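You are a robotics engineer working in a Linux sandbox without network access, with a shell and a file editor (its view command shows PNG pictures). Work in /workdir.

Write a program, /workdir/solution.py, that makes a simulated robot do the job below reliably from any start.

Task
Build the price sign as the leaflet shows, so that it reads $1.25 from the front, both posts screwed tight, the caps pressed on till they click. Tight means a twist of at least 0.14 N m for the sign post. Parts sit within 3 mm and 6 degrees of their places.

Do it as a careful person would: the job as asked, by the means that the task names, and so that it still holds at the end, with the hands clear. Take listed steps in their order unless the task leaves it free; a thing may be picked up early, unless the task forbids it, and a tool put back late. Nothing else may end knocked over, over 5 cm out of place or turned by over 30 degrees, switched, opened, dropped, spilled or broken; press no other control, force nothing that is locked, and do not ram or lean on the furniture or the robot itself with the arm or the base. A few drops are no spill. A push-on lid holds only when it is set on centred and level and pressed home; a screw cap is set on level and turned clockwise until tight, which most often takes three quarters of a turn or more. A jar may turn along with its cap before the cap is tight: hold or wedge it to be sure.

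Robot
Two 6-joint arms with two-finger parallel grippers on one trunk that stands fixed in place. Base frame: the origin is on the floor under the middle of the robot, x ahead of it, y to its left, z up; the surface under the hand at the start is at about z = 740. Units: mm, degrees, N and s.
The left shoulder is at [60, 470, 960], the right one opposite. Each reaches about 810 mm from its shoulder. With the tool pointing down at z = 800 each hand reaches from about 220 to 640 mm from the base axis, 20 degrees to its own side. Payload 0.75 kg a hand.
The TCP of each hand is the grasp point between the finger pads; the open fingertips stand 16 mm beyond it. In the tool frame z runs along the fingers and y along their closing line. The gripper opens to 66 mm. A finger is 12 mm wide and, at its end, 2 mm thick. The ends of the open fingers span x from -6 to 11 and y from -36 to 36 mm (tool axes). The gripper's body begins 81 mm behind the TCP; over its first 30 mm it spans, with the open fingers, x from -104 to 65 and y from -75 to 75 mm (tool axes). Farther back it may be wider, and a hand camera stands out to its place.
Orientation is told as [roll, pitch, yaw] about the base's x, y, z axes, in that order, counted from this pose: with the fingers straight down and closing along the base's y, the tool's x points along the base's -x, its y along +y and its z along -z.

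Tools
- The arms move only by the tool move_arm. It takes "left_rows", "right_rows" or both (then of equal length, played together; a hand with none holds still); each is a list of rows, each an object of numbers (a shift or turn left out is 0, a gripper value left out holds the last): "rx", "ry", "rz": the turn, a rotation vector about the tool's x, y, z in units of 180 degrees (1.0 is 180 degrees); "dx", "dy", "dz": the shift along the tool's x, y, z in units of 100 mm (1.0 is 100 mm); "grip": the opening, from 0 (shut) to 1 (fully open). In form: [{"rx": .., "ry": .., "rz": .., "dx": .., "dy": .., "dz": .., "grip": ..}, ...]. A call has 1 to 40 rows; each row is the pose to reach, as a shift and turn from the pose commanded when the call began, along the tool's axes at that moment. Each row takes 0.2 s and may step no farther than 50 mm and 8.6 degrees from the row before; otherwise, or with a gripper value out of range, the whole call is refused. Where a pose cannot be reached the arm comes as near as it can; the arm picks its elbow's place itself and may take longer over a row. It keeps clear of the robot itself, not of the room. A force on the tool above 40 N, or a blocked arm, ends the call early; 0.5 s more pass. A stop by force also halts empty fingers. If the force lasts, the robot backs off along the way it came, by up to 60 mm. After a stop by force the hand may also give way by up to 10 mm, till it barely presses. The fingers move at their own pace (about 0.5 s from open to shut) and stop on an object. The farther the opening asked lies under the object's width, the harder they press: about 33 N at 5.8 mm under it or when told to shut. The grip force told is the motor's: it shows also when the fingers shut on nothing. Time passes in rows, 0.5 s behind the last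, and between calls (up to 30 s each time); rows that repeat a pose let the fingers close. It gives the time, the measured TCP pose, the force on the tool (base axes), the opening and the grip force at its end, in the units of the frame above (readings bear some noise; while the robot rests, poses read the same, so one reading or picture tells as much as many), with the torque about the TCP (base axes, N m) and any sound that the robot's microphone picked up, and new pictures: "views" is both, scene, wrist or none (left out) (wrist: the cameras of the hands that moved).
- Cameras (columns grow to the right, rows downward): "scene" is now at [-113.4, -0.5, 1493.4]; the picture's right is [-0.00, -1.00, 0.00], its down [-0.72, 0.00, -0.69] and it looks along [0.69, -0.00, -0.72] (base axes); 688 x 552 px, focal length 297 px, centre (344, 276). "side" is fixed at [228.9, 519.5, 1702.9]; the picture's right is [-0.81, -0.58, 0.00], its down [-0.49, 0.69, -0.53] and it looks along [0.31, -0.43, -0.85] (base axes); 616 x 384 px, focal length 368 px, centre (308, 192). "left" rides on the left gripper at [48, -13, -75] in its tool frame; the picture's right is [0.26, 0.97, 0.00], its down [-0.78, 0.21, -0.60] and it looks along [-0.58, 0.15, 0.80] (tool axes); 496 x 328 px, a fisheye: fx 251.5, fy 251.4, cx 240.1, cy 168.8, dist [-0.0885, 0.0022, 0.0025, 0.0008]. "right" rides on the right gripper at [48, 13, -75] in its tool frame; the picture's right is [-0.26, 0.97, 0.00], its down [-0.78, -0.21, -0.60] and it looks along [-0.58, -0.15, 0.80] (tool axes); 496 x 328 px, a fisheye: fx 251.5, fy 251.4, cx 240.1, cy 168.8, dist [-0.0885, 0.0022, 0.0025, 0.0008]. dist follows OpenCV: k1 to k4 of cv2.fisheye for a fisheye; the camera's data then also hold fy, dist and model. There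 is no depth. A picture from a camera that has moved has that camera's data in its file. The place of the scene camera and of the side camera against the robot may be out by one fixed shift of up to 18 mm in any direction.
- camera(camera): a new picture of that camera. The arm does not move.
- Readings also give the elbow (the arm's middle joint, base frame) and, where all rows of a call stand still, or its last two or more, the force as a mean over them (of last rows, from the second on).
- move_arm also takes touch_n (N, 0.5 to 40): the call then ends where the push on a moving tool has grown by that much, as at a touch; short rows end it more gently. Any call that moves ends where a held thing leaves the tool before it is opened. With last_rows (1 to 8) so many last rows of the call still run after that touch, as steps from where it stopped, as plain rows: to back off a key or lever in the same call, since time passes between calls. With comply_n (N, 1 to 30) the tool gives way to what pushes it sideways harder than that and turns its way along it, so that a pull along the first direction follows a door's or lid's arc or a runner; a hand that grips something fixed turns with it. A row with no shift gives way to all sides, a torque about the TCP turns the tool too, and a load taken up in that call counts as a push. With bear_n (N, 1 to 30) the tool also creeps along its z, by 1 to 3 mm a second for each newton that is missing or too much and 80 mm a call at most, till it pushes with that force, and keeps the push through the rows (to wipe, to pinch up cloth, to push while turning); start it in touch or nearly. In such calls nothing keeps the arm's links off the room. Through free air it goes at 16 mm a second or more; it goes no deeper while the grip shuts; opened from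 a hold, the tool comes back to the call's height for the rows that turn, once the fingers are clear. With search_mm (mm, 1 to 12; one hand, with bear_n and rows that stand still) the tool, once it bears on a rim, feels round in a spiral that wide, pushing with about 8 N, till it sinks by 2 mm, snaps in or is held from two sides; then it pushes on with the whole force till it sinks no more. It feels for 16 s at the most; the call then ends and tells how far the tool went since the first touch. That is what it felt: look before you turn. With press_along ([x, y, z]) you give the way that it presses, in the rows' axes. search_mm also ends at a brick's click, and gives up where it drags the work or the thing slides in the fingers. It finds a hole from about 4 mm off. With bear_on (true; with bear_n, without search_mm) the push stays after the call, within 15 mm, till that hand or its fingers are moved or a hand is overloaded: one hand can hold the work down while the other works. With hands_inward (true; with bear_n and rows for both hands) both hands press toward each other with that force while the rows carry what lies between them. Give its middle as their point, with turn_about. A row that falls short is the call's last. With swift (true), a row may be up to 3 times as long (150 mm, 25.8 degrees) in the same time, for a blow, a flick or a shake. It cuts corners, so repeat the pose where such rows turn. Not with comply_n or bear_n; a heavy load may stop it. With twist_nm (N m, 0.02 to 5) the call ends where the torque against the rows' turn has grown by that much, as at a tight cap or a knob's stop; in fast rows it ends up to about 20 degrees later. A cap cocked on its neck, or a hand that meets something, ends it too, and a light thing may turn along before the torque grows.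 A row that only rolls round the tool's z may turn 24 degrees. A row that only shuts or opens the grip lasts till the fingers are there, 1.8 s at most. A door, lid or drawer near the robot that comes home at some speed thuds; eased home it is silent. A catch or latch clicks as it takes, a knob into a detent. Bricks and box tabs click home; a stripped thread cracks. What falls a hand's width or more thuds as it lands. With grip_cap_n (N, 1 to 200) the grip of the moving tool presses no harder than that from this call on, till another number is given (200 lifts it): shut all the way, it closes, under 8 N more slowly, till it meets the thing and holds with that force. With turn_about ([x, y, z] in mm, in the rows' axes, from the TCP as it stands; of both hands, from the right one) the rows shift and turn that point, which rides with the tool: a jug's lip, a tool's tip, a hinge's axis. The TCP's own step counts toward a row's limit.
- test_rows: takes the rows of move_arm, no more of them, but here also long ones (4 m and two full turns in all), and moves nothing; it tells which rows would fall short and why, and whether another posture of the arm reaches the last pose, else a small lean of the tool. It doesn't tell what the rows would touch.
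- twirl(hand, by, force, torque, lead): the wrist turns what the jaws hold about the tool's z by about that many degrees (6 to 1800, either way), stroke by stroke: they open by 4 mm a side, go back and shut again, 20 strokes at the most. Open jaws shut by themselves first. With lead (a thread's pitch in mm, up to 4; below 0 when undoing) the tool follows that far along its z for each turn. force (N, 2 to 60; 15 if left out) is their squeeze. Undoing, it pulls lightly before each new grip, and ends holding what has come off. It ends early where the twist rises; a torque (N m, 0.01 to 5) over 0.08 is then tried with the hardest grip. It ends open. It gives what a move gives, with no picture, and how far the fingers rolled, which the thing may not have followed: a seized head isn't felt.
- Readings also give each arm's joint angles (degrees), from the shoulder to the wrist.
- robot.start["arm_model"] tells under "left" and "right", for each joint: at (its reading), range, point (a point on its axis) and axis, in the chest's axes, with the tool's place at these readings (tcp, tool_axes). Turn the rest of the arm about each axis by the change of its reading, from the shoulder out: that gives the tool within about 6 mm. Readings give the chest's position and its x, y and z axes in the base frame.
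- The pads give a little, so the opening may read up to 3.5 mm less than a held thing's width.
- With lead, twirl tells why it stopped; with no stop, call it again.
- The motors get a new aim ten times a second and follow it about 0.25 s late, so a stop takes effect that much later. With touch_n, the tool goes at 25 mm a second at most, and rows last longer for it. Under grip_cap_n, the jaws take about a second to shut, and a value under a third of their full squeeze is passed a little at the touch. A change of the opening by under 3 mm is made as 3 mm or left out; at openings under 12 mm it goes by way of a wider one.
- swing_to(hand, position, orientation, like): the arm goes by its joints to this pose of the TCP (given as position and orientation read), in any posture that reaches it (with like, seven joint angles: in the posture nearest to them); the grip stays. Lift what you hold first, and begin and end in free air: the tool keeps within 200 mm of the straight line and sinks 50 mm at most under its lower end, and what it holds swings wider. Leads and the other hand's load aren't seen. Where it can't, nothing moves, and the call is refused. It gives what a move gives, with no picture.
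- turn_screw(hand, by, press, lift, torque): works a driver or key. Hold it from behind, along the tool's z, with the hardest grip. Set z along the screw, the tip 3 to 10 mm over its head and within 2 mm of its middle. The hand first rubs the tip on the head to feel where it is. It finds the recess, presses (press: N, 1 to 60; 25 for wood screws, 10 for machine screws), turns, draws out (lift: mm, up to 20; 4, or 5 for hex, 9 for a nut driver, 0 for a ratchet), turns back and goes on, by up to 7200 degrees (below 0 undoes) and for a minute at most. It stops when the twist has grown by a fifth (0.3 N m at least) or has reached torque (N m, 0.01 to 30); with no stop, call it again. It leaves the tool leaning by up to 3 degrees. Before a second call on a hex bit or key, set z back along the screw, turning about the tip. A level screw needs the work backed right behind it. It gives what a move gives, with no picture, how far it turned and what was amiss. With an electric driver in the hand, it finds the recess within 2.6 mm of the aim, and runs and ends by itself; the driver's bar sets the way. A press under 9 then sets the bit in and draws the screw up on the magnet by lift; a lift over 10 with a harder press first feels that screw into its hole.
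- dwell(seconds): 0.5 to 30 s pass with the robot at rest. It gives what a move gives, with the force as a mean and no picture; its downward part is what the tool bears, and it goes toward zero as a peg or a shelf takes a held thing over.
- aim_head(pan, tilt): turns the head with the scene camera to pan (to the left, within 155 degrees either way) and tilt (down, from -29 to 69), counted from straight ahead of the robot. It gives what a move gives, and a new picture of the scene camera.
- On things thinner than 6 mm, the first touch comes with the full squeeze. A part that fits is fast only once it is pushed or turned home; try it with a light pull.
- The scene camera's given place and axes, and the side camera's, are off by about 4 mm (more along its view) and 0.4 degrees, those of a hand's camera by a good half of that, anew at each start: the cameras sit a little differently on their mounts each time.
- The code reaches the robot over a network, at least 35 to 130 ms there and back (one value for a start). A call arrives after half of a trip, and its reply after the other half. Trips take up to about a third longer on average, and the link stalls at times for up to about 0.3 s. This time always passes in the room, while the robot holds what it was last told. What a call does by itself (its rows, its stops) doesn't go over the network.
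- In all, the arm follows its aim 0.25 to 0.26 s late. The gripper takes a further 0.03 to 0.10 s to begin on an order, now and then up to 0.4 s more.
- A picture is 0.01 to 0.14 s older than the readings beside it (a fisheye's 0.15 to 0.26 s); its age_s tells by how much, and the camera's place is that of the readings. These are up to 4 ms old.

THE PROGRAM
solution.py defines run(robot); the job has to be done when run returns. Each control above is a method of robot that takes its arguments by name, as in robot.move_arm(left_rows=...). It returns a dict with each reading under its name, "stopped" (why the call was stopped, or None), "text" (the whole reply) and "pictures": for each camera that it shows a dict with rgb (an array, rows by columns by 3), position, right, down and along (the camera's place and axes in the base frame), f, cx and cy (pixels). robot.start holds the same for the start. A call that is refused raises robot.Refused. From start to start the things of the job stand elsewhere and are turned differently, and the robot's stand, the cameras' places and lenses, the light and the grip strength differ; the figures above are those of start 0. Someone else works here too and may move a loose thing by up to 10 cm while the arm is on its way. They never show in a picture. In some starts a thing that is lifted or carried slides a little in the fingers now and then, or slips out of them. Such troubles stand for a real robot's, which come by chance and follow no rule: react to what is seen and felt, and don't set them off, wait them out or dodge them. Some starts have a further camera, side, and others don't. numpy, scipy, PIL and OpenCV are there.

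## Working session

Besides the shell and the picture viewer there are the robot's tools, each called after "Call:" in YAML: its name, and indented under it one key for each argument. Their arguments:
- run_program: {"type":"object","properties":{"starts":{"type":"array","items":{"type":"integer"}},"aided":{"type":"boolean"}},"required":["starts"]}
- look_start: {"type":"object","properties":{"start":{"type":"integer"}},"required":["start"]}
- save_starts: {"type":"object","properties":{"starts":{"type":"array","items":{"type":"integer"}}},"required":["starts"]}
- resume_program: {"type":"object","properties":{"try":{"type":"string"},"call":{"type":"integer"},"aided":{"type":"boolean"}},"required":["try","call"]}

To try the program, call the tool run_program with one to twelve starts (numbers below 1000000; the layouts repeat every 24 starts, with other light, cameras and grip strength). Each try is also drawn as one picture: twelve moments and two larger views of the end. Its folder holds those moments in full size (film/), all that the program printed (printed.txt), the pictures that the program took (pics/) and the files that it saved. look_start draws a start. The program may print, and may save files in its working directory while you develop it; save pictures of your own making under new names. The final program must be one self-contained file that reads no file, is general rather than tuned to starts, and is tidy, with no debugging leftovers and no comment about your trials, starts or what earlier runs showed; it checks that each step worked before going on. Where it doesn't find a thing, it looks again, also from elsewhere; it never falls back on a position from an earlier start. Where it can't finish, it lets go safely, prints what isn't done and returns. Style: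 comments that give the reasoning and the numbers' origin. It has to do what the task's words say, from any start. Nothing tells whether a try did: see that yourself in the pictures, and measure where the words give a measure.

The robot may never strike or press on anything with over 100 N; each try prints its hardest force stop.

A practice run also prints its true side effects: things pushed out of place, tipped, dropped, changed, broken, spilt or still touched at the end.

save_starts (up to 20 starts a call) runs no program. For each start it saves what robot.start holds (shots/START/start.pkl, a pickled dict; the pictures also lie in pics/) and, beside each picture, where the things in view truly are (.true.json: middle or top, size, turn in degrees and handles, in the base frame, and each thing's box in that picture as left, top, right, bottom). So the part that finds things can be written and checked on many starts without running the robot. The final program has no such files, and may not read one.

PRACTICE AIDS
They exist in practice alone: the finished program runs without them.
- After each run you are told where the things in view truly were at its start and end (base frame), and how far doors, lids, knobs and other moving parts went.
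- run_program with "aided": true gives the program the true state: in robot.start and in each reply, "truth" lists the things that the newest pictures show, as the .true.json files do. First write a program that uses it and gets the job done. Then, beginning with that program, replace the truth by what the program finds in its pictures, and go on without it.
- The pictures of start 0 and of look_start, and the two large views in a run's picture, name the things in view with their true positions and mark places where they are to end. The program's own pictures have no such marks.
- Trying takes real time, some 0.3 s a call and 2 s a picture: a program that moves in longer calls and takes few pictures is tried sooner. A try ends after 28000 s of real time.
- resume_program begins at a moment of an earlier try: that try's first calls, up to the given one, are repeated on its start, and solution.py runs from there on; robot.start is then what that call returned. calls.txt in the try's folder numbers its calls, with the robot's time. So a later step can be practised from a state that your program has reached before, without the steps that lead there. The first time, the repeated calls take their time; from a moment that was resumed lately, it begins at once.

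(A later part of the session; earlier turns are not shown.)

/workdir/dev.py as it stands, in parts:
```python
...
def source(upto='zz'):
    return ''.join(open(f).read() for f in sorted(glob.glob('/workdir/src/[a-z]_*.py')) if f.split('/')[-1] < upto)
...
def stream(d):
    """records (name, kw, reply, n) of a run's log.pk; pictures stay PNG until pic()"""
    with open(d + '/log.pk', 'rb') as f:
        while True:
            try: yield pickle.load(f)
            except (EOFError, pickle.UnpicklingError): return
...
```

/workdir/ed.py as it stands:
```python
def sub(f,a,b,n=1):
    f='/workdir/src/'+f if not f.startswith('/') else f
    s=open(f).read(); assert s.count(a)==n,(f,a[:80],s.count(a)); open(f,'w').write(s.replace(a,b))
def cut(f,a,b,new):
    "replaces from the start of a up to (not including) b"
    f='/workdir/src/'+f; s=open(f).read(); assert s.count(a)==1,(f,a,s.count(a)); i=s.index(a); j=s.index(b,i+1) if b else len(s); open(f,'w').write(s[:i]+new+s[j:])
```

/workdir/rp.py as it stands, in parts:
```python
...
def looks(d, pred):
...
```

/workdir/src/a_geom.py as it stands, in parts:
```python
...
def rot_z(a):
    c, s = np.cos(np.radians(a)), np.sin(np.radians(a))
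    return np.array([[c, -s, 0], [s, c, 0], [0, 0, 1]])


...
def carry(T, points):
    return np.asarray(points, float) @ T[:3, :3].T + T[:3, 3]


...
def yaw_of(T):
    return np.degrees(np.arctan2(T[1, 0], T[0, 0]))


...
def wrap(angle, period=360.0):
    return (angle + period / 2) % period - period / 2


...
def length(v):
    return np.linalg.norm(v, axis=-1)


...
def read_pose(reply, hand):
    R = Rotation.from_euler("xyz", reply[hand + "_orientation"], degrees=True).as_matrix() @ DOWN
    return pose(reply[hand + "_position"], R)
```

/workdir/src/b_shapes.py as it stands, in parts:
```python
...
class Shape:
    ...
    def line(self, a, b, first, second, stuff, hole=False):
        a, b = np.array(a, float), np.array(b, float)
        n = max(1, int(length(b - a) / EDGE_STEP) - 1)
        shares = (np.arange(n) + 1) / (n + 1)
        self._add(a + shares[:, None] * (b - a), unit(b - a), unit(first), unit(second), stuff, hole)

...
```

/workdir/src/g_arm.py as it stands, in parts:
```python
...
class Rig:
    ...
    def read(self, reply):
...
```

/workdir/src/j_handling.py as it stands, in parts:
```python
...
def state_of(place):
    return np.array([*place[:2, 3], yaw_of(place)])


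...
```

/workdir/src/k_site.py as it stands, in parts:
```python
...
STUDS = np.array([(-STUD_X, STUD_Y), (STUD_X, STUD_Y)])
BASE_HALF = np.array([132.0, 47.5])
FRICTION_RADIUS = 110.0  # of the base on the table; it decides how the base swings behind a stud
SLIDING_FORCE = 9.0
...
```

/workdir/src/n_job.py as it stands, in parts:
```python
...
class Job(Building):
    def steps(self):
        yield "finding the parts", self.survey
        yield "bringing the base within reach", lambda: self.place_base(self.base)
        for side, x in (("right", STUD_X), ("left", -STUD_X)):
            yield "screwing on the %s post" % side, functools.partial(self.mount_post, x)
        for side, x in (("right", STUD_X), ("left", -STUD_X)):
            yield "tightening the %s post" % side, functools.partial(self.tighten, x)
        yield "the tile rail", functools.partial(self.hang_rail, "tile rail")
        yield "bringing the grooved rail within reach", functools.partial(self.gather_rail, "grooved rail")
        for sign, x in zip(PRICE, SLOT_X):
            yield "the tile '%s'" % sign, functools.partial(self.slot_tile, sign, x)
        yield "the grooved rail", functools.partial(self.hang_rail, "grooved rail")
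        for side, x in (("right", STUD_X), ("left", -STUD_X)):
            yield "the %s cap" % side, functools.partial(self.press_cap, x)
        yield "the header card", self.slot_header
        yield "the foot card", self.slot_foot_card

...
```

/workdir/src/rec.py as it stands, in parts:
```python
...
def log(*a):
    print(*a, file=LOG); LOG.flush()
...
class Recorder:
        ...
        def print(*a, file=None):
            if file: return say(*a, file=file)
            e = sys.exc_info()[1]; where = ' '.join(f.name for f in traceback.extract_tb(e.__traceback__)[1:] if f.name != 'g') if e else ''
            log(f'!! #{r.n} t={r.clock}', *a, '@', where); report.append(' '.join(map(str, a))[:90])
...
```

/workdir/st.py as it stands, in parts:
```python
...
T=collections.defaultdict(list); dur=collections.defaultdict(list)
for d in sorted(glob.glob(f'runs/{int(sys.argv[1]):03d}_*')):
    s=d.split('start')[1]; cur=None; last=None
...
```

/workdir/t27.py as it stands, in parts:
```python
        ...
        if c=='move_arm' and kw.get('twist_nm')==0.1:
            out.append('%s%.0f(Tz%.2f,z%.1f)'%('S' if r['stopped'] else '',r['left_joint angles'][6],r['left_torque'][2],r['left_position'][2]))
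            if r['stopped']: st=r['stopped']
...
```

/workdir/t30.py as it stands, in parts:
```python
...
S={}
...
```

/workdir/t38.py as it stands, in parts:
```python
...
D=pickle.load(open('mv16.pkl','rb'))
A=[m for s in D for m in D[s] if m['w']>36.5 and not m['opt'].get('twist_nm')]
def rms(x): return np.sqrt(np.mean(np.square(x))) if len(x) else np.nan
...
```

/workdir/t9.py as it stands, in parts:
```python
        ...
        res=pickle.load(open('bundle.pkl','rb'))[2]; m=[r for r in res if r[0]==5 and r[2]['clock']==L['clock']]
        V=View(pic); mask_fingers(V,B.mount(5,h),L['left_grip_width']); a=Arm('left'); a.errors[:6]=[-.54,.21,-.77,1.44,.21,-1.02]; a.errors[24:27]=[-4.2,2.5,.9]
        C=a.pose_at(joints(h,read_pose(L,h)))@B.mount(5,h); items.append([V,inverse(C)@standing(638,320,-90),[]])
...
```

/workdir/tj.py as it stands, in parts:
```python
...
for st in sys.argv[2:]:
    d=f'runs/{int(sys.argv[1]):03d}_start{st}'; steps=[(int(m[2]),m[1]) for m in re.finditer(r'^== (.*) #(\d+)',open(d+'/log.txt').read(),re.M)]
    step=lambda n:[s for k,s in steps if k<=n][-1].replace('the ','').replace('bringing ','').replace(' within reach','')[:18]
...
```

```bash
cd /workdir && cat > t47.py <<'EOF'
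from dev import *; exec(source()); import re
from scipy.optimize import minimize_scalar
P=[]
for d in sorted(glob.glob('runs/016_*')):
    t=open(d+'/log.txt').read()
    ps=[(int(m[1]),int(m[2]),int(m[3]),int(m[4])) for m in re.finditer(r">pull #(\d+) t=\S+ \((\d)(?:(?!>pull).)*?<clasp #(\d+)(?:(?!>pull).)*?<pull #(\d+)",t,re.S)]
    if not ps: continue
    rec={}; looks={}
    for name,kw,r,n in stream(d):
        if n>ps[-1][3]+1: break
        if name=='note' and kw=='look': looks[n]=[b[1] for b in r[2]['bodies'] if b[0]=='base'][0]
        elif name=='move_arm': rec[n]=('left' if 'left_rows' in kw else 'right',r)
    for a,stud,c,e in ps:
        h=rec[c][0]; path=[read_pose(rec[n][1],h) for n in range(c,e) if n in rec and rec[n][1][h+'_grip_width']<9]
        s0=state_of(looks[max(n for n in looks if n<=c)]); s1=state_of(looks[e]) if e in looks else None
        if s1 is not None: P.append((d[-2:],a,stud,np.array([carry(T,(3,0,10))[:2] for T in path]),wrap(yaw_of(path[-1])-yaw_of(path[0])),s0,s1))
pickle.dump(P,open('pulls.pkl','wb'))
C=BASE_HALF*[(1,1),(1,-1),(-1,-1),(-1,1)]
def sim(p,rho):
    _,_,stud,path,_,s0,s1=p; yaw=s0[2]; S=STUDS[stud]
    for a,b in zip(path,path[1:]):
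        for k in range(6):
            v=rot_z(-yaw)[:2,:2]@(b-a)/6; across=np.array([-S[1],S[0]])
            if rho: w=across@v/(rho**2+S@S)
            else: w=minimize_scalar(lambda w: length(v+w*((C-S)[:,::-1]*(-1,1))).sum(),bounds=(-.2,.2),method='bounded',options=dict(xatol=1e-7)).x
            yaw+=np.degrees(w)
    return wrap(yaw-s1[2])
for p in P: print(p[0],p[1],p[2],'way %3.0f turn %4.0f hand %4.0f'%(length(np.diff(p[3],axis=0)).sum(),wrap(p[6][2]-p[5][2]),p[4]),' err',np.array([sim(p,r) for r in (90,110,130,150,0)]).round(0))
EOF
python t47.py
```

```text
24 59 0 way 170 turn   33 hand   40  err [11.  5. -0. -5.  0.]
24 81 0 way 144 turn    9 hand   12  err [ 2.  1. -1. -2. -1.]
25 63 0 way  52 turn    6 hand   12  err [10.  8.  5.  4.  6.]
25 84 0 way 105 turn   14 hand   23  err [17. 12.  8.  4.  9.]
25 103 0 way 329 turn   58 hand   70  err [16.  9.  2. -6.  2.]
27 36 0 way 270 turn  -59 hand  -76  err [-21. -10.   0.  10.  -1.]
27 66 1 way 191 turn  -25 hand  -29  err [-15.  -7.  -0.   5.  -1.]
27 92 0 way  60 turn   -9 hand  -10  err [-5. -3. -1.  1. -1.]
27 113 0 way  59 turn  -10 hand  -12  err [-5. -3. -1.  1. -1.]
30 30 0 way  37 turn    8 hand    8  err [ 3.  1. -0. -2. -0.]
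30 48 1 way  39 turn   -8 hand   -7  err [-2. -1.  1.  2.  0.]
32 36 1 way 147 turn   24 hand   28  err [ 9.  5.  1. -2.  2.]
32 57 0 way 283 turn   62 hand   76  err [ 24.  11.  -1. -12.   1.]
32 95 0 way  52 turn   11 hand   13  err [ 5.  3.  0. -1.  1.]
32 113 1 way 237 turn   50 hand   57  err [21. 11.  1. -7.  2.]
32 137 0 way  62 turn   14 hand   12  err [ 6.  3.  0. -2.  0.]
34 39 1 way 100 turn  -13 hand  -15  err [-5. -2.  1.  3.  1.]
36 39 1 way 137 turn   30 hand   36  err [12.  6.  0. -5.  1.]
36 64 0 way 287 turn   62 hand   75  err [ 25.  12.  -0. -11.   1.]
36 104 0 way  76 turn   17 hand   17  err [ 3.  0. -2. -5. -2.]
36 124 1 way 184 turn   31 hand   33  err [14.  7.  1. -4.  2.]
36 145 0 way  26 turn    5 hand    7  err [ 2.  1.  0. -1.  0.]
38 45 0 way 175 turn   -0 hand   -1  err [-3. -3. -2. -2. -2.]
41 39 0 way 186 turn   30 hand   36  err [ 7.  3. -1. -5. -1.]
42 27 1 way  91 turn   -3 hand   -6  err [-1. -0.  0.  1.  0.]
42 48 0 way 185 turn  -39 hand  -51  err [-17.  -9.  -1.   5.  -2.]
42 73 0 way 187 turn  -38 hand  -44  err [-15.  -7.   0.   6.  -1.]
42 100 0 way  32 turn   -0 hand   -1  err [-0. -0. -0. -0. -0.]
42 119 1 way 194 turn  -38 hand  -40  err [-18.  -7.   2.   9.   0.]
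42 151 0 way  65 turn  -13 hand  -14  err [-7. -3. -1.  2. -1.]
45 39 0 way 267 turn   55 hand   65  err [27. 14.  2. -8.  5.]
45 67 1 way 208 turn   42 hand   43  err [18.  9.  1. -6.  2.]
45 92 0 way  19 turn    1 hand    3  err [1. 1. 1. 0. 1.]
47 39 1 way  77 turn    8 hand   11  err [8. 5. 3. 1. 3.]
```

```bash
cd /workdir && python - <<'EOF'
from ed import *
sub('k_site.py','FRICTION_RADIUS = 110.0  # of the base on the table; it decides how the base swings behind a stud','FRICTION_RADIUS = 131.0  # the base rubs on its corners; this decides how it swings behind a stud')
EOF
cat > t48.py <<'EOF'
from dev import *; exec(source()); import re
for d in sorted(glob.glob(f'runs/{int(sys.argv[1]):03d}_*')):
    t=open(d+'/log.txt').read(); S=[(int(m[2]),m[1]) for m in re.finditer(r'^== (.*) #(\d+)',t,re.M)]
    end=[k for k,s in S if s=='the tile rail']; line=''; prev=None; yaw=None
    for name,kw,r,n in stream(d):
        if end and n>end[0]: break
        if name=='note': continue
        if name=='move_arm' and 'twist_nm' in kw:
            h='left' if 'left_rows' in kw else 'right'; s=[s for k,s in S if k<n][-1]; tag=s[0]+s.split()[-2][0].upper()
            if tag not in line[-200:]: line+='\n   '+tag
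            if kw['twist_nm']<0.15: line+=' %.0f%s(%.2f,w%.1f)'%(prev['left_joint angles'][6]-r['left_joint angles'][6],'!' if r['stopped'] else '',r['left_torque'][2],r['left_grip_width'])
        if name!='camera': prev=r
    print(d[-2:],re.sub(r'\n   t.(?=\n|$)','',line))
EOF
python t48.py 16
```

```text
24 
   sR 324(0.07,w11.7) 323(0.02,w11.7) 324(0.02,w11.8) 325(0.00,w11.7) 143!(0.02,w11.7)
   sL 325(-0.02,w11.7) 324(0.01,w11.8) 324(0.02,w11.5) 323(-0.01,w11.5) 164!(0.00,w11.5)
25 
   sR 323(0.02,w11.8) 323(0.05,w11.8) 324(-0.01,w11.8) 323(0.02,w11.8) 151!(-0.04,w11.8)
   sL 322(0.04,w11.8) 322(0.08,w11.8) 322(0.08,w11.8) 321(0.09,w11.8) 272!(-0.10,w11.8)
   tL 63!(-0.10,w11.8)
27 
   sR 324(0.00,w11.7) 323(0.04,w11.7) 324(0.05,w11.7) 324(0.01,w11.7) 238!(-0.08,w11.7)
   sL 324(0.14,w11.7) 324(0.00,w11.5) 324(0.01,w11.7) 324(-0.01,w11.7) 189!(-0.07,w11.7)
   tR 10!(-0.03,w11.7)
30 
   sR 323(0.01,w11.6) 322(0.03,w11.7) 323(0.03,w11.7) 324(-0.02,w11.7) 151!(-0.06,w11.7)
   sL 322(0.09,w11.6) 323(0.14,w11.6) 323(-0.03,w11.7) 322(0.03,w11.7) 217!(-0.03,w11.6)
   tR 10!(-0.11,w11.7)
32 
   sR 324(0.04,w11.8)
   sL 324(0.10,w11.8) 322(0.09,w11.5) 321(0.08,w11.8) 322(0.07,w11.5) 170!(-0.07,w11.5)
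   tR 323(0.06,w11.5) 323(0.06,w11.8) 323(0.11,w11.8) 18!(-0.13,w11.8)
34 
   sR 324(0.04,w11.6) 324(0.04,w11.6) 324(0.02,w11.6) 324(0.03,w11.8) 150!(-0.05,w11.6)
   sL 324(-0.01,w11.6) 323(0.00,w11.6) 322(0.01,w11.6) 320(0.06,w11.6) 185!(-0.09,w11.6)
36 
   sR 323(0.00,w11.6) 323(0.06,w11.6) 323(-0.01,w11.6) 323(0.03,w11.6) 177!(-0.06,w11.6)
   sL 324(0.02,w11.9) 323(0.02,w11.6) 324(-0.02,w11.6) 323(0.09,w11.6) 322(0.19,w5.5) 10!(-0.03,w11.6)
   tL 171!(-0.03,w11.6)
38 
   sR 323(0.06,w11.9) 323(0.07,w11.5) 323(0.08,w11.5) 323(0.01,w11.5) 163!(-0.09,w11.5)
   sL 324(0.08,w11.5) 324(0.01,w11.7) 324(0.06,w11.7) 323(0.00,w11.7) 158!(-0.21,w11.7)
   tR 9!(-0.20,w11.7)
41 
   sR 323(0.03,w11.5) 323(0.04,w11.5) 322(0.08,w11.8) 323(0.06,w11.8) 323(0.03,w11.5) 62!(-0.08,w11.8)
   sL 322(-0.01,w11.5) 322(0.05,w11.5) 322(0.12,w11.8) 323(0.05,w11.8) 154!(-0.04,w11.8)
42 
   sR 323(-0.02,w11.6) 323(0.06,w11.6) 323(0.04,w11.9) 323(0.02,w11.6) 325(0.07,w11.6) 183!(-0.08,w11.6)
   sL 326(-0.02,w11.9) 325(-0.01,w11.6) 324(0.02,w11.6) 323(0.12,w11.6) 191!(-0.15,w11.6)
45 
   sR 324(0.01,w11.8) 324(0.04,w11.8) 324(0.02,w11.8) 324(0.05,w11.5) 324(-0.01,w11.8) 189!(-0.11,w11.5)
   sL 324(-0.02,w11.5) 323(0.05,w11.8) 323(0.02,w11.8) 322(0.10,w11.8) 320!(0.10,w5.3)
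   tR 13!(-0.03,w11.8)
47 
   sR 324(0.04,w11.5) 324(0.06,w11.5) 324(0.01,w11.7) 325(0.03,w11.7) 137!(-0.19,w11.7)
   sL 324(0.08,w11.7) 324(-0.02,w11.7) 323(0.08,w11.8) 324(-0.01,w11.5) 180!(-0.17,w11.8)
```

```bash
cd /workdir && wc -l src/*.py
```

```text
   164 src/a_geom.py
   173 src/b_shapes.py
   185 src/c_view.py
    58 src/d_hand.py
    92 src/e_parts.py
    77 src/explib.py
   141 src/f_belief.py
   226 src/g_arm.py
   200 src/h_room.py
   345 src/i_finding.py
   303 src/j_handling.py
   208 src/k_site.py
   164 src/l_fitting.py
   225 src/m_build.py
    89 src/n_job.py
   144 src/rec.py
  2794 total
```

```bash
cd /workdir && cat src/g_arm.py
```

```text
# ---------------------------------------------------------------------------
# The arms: where they truly are, and how to bring them somewhere.
# ---------------------------------------------------------------------------

# How far an arm is off its readings, from fitting pictures in many postures: joint offsets, their
# change with the angle (sine, cosine), the gears' play, the arm's foot, and the tool's seat.
PLAY = np.array([0.04, 0.04, 0.04, 0.22, 0.08, 0.26])
ARM_SIGMAS = np.r_[0.7, 0.7, 0.8, 1.5, 1.4, 1.6, np.full(12, 0.2), PLAY, sigmas(4.5, 0.2), sigmas(0.5, 0.2)]
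# A moving joint trails its command by this many degrees (friction).
FRICTION = np.array([0.13, 0.80, 0.40, 0.10, 0.20, 0.16])
# Degrees that each joint gives for a N m, from pulling at a heavy thing.
SOFTNESS = np.array([0.8, 0.25, 0.27, 2.0, 1.3, 6.0])
# The joints' ranges, less a reserve; the elbow and the wrist are kept off their straight postures.
LOWEST = np.array([-150.0, -95.0, 26.0, -168.0, 18.0, -168.0])
HIGHEST = np.array([150.0, 67.0, 168.0, 168.0, 120.0, 168.0])


class Stuck(Exception):
    """A step did not work; the caller looks again and retries."""


def sag(hand, q):
    """What the command must differ from q to bear the arm's weight; fitted to moves in free air."""
    J = jacobian(hand, q)
    down = -forward(hand, q)[2, :3]
    levers = down @ (J[:3] + np.radians(np.cross(J[3:].T, -110 * UP)).T) * 57.3  # of the hand's middle, mm
    return np.array([0, -0.004, -0.0015, -0.012, -0.007, 0]) * levers + (0, 0.77, 0, 0, 0, 0)


def give(hand, q, force):
    """What the command must differ from q for the tool to push with a force (base axes)."""
    return SOFTNESS * ((force @ forward(hand, q)[:3, :3]) @ jacobian(hand, q)[:3]) * 0.0573


class Arm:
    def __init__(self, hand):
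        self.hand = hand
        self.errors = np.zeros(len(ARM_SIGMAS))
        self.q = self.command = self.opening = self.slots = self.camera = None
        self.lags = np.array([-FRICTION, FRICTION])  # the command's lead going down and up, learnt as it moves
        self.held = self.hold = None  # the part in the fingers and the grip on it

    def unstrained(self, q):
        """The command that holds a posture with no friction taken up."""
        return forward(self.hand, q + sag(self.hand, q) + self.lags.mean(0))

    def bent(self, q):
        e, a = self.errors, np.radians(q)
        return q + e[:6] + e[6:12] * np.sin(a) + e[12:18] * np.cos(a) + e[18:24]

    def pose_at(self, q):
        foot = pose(SHOULDER[self.hand])
        return (foot @ nudge(self.errors[24:30]) @ inverse(foot) @ forward(self.hand, self.bent(q))
                @ nudge(self.errors[30:]))

    def refresh(self):
        self.pose = self.pose_at(self.q)

    def slope(self, size):
        J, a = jacobian(self.hand, self.bent(self.q)), np.radians(self.q)
        rows = np.zeros((6, size))
        rows[:, self.slots] = np.c_[J, J * np.sin(a), J * np.cos(a), J,
                                    transfer(shifted(self.pose, -SHOULDER[self.hand])), np.eye(6)]
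        return rows

    def correct(self, step):
        self.errors = self.errors + step
        self.refresh()

    def aim(self, T, rounds=2):
        """The joint readings at which the tool is truly at T, or None if that is out of reach."""
        read = T
        for _ in range(rounds):
            q = joints(self.hand, read)
            if q is None:
                return None
            read = read @ inverse(self.pose_at(q)) @ T
        return joints(self.hand, read)

    def solids(self, q=None, opening=None):
        q = self.q if q is None else q
        upper, fore, _ = links(self.hand, q)
        return (hand_solids(self.hand, self.pose_at(q), self.opening if opening is None else opening)
                + [(FOREARM_SOLID, fore), (UPPER_ARM_SOLID, upper)])


def reserve(q):
    """Degrees left to the nearest joint limit; below 0 if the posture is not to be used."""
    return -1.0 if q is None else float(np.minimum(q - LOWEST, HIGHEST - q).min())


def row_of(start, T):
    return dict(zip(("dx", "dy", "dz", "rx", "ry", "rz"), (gap(start, T) / sigmas(100.0, 180.0)).tolist()))


class Rig:
    """The robot's controls, with the arms' state kept up to date."""

    def __init__(self, robot):
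        self.robot, self.belief, self.sounds = robot, Belief(), []
        self.arms = {hand: Arm(hand) for hand in HANDS}
        self.left, self.right = self.arms.values()
        for arm in self.arms.values():
            self.belief.add(arm, ARM_SIGMAS)
            arm.camera = self.belief.add(Body("camera", MOUNT[arm.hand], arm), sigmas((1.6, 1.3, 2.8), 0.25))
        self.read(robot.start)

    def other(self, arm):
        return self.arms[OTHER[arm.hand]]

    def read(self, reply):
        self.reply = reply
        self.sounds += [sound for sound in ("click", "thud", "crack") if sound in reply.get("text", "")]
        for arm in self.arms.values():
            q = joints(arm.hand, read_pose(reply, arm.hand))
            told = np.delete(reply[arm.hand + "_joint angles"], 2)
            if q is None or np.abs(q - told).max() > 3:
                q = told
            if arm.q is not None:
                # A joint that has moved may have crossed its play.
                kept = np.exp(-np.maximum(np.abs(q - arm.q) - 0.1, 0) / 1.0)
                slots = slice(arm.slots.start + 18, arm.slots.start + 24)
                self.belief.rewrite(slots, np.eye(len(self.belief.spread))[slots] * kept[:, None],
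                                    PLAY * np.sqrt(1 - kept ** 2))
                arm.errors[18:24] *= kept
                # What the model of the errors leaves out grows with the way that the joints go.
                index = arm.slots.start + np.arange(6)
                self.belief.spread[index, index] += 0.012 ** 2 * np.minimum(np.abs(q - arm.q), 60)
            arm.q, arm.opening = q, reply[arm.hand + "_grip_width"]
            arm.refresh()
        return reply

    def call(self, name, **arguments):
        return self.read(getattr(self.robot, name)(**arguments))

    def swing(self, arm, q):
        """A move by the joints through free air; after it the commanded pose is known."""
        arm.command = T = arm.unstrained(q)
        self.call("swing_to", hand=arm.hand, position=T[:3, 3].tolist(), like=np.insert(q, 2, 0).tolist(),
                  orientation=Rotation.from_matrix(T[:3, :3] @ DOWN).as_euler("xyz", degrees=True).tolist())

    def play(self, arm, commands, opening=None, **options):
        """Sends commanded poses as rows. Gives why the call stopped, or None."""
        for first in range(0, len(commands), 40):
            part = commands[first:first + 40]
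            rows = [row_of(arm.command, T) for T in part]
            if opening is not None:
                rows[0]["grip"] = float(np.clip(opening / FULL_OPENING, 0, 1))
            reply = self.call("move_arm", **{arm.hand + "_rows": rows}, **options)
            arm.command = part[-1]
            if reply["stopped"]:
                self.anchor(arm)
                return reply["stopped"]
        return None

    def anchor(self, arm):
        """After a stop the commanded pose is only roughly the measured one; a swing on the spot fixes it."""
        measured = read_pose(self.reply, arm.hand)
        try:
            self.swing(arm, arm.q)
        except self.robot.Refused:
            arm.command = measured

    def follow(self, arm, path, speed, opening=None, push=None, free=True, **options):
        """Goes along joint postures at about speed mm/s, easing in and out. The command leads each joint
        by its sag and by its friction in the direction it moves, so that the arm arrives where asked.
        push is a force that the tool is to exert on the way; only free moves teach about the friction."""
        hand, path = arm.hand, np.array([arm.q, *path])
        poses = [forward(hand, q) for q in path]
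        steps = np.array([gap(A, B) for A, B in zip(poses, poses[1:])])
        # In rows of 0.2 s; a degree counts as 5 mm, which keeps the turns within the rows' limit.
        rows = np.r_[0, np.cumsum(np.maximum(length(steps[:, :3]), 5 * length(steps[:, 3:])) + 1e-6)] / (0.2 * speed)
        count = int(np.ceil(rows[-1] + min(rows[-1], 2.0)))
        ease = np.minimum(np.arange(count) + 1, np.arange(count, 0, -1)).clip(max=3)
        way = np.array([np.interp(np.cumsum(ease) / ease.sum() * rows[-1], rows, column) for column in path.T]).T
        commanded = joints(hand, arm.command)
        lead = arm.lags.mean(0) if commanded is None else np.clip(commanded - arm.q - sag(hand, arm.q), *arm.lags)
        at, heading, commands = arm.q.copy(), np.zeros(6), []
        for q in way:
            # Starting a joint scatters it by 0.12 degrees, so for less it is left alone.
            moves = (np.abs(q - at) > 0.12) | (np.sign(q - at) * heading > 0)
            heading, at = np.where(moves, np.sign(q - at), heading), np.where(moves, q, at)
            lead = np.where(moves, np.where(heading > 0, arm.lags[1], arm.lags[0]), lead)
            commands.append(forward(hand, at + sag(hand, at) + lead + (0 if push is None else give(hand, at, push))))
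        stopped = self.play(arm, in_steps(arm.command, commands), opening, **options)
        miss = (at - arm.q) * np.abs(heading)
        if free and not stopped and np.abs(miss).max() < 2.0:
            # Half of a miss is the scatter of single moves; a quarter holds for the other direction too.
            arm.lags = arm.lags + miss * np.where([heading < 0, heading > 0], 0.5, 0.25)
            half = np.clip(np.diff(arm.lags, axis=0) / 2, 0.5 * FRICTION, 2 * FRICTION)
            arm.lags = np.clip(arm.lags.mean(0), -2.5, 2.5) + half * [[-1], [1]]
        return stopped

    def line(self, arm, goal, start=None, step=12.0):
        """Postures along the straight way to a true tool pose, or None if one is out of reach."""
        start = arm.pose if start is None else start
        way = gap(start, goal)
        count = int(max(length(way[:3]), 3 * length(way[3:])) / step) + 1
        path = [arm.aim(between(start, goal, (i + 1) / count)) for i in range(count)]
        return None if any(reserve(q) < -6 or q is None for q in path) else path

    def slide(self, arm, goal, speed=60.0, opening=None, **options):
        path = self.line(arm, goal)
        if path is None:
            raise Stuck("a straight move is out of reach")
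        return self.follow(arm, path, speed, opening, **options)

    def relax(self, arm):
        """Takes the strain off the arm, so that it does not spring when it lets go."""
        self.play(arm, in_steps(arm.command, [arm.unstrained(arm.q)]))

    def grip(self, arm, opening, **options):
        return self.play(arm, [arm.command] * 2, opening, **options)


def in_steps(start, commands):
    """The same commands, with rows put in between where a step would be too long for one."""
    rows = []
    for T in commands:
        way = gap(start, T)
        count = int(max(length(way[:3]) / 48, length(way[3:]) / 8.3)) + 1
        rows += [between(start, T, (i + 1) / count) for i in range(count)]
        start = T
    return rows
```

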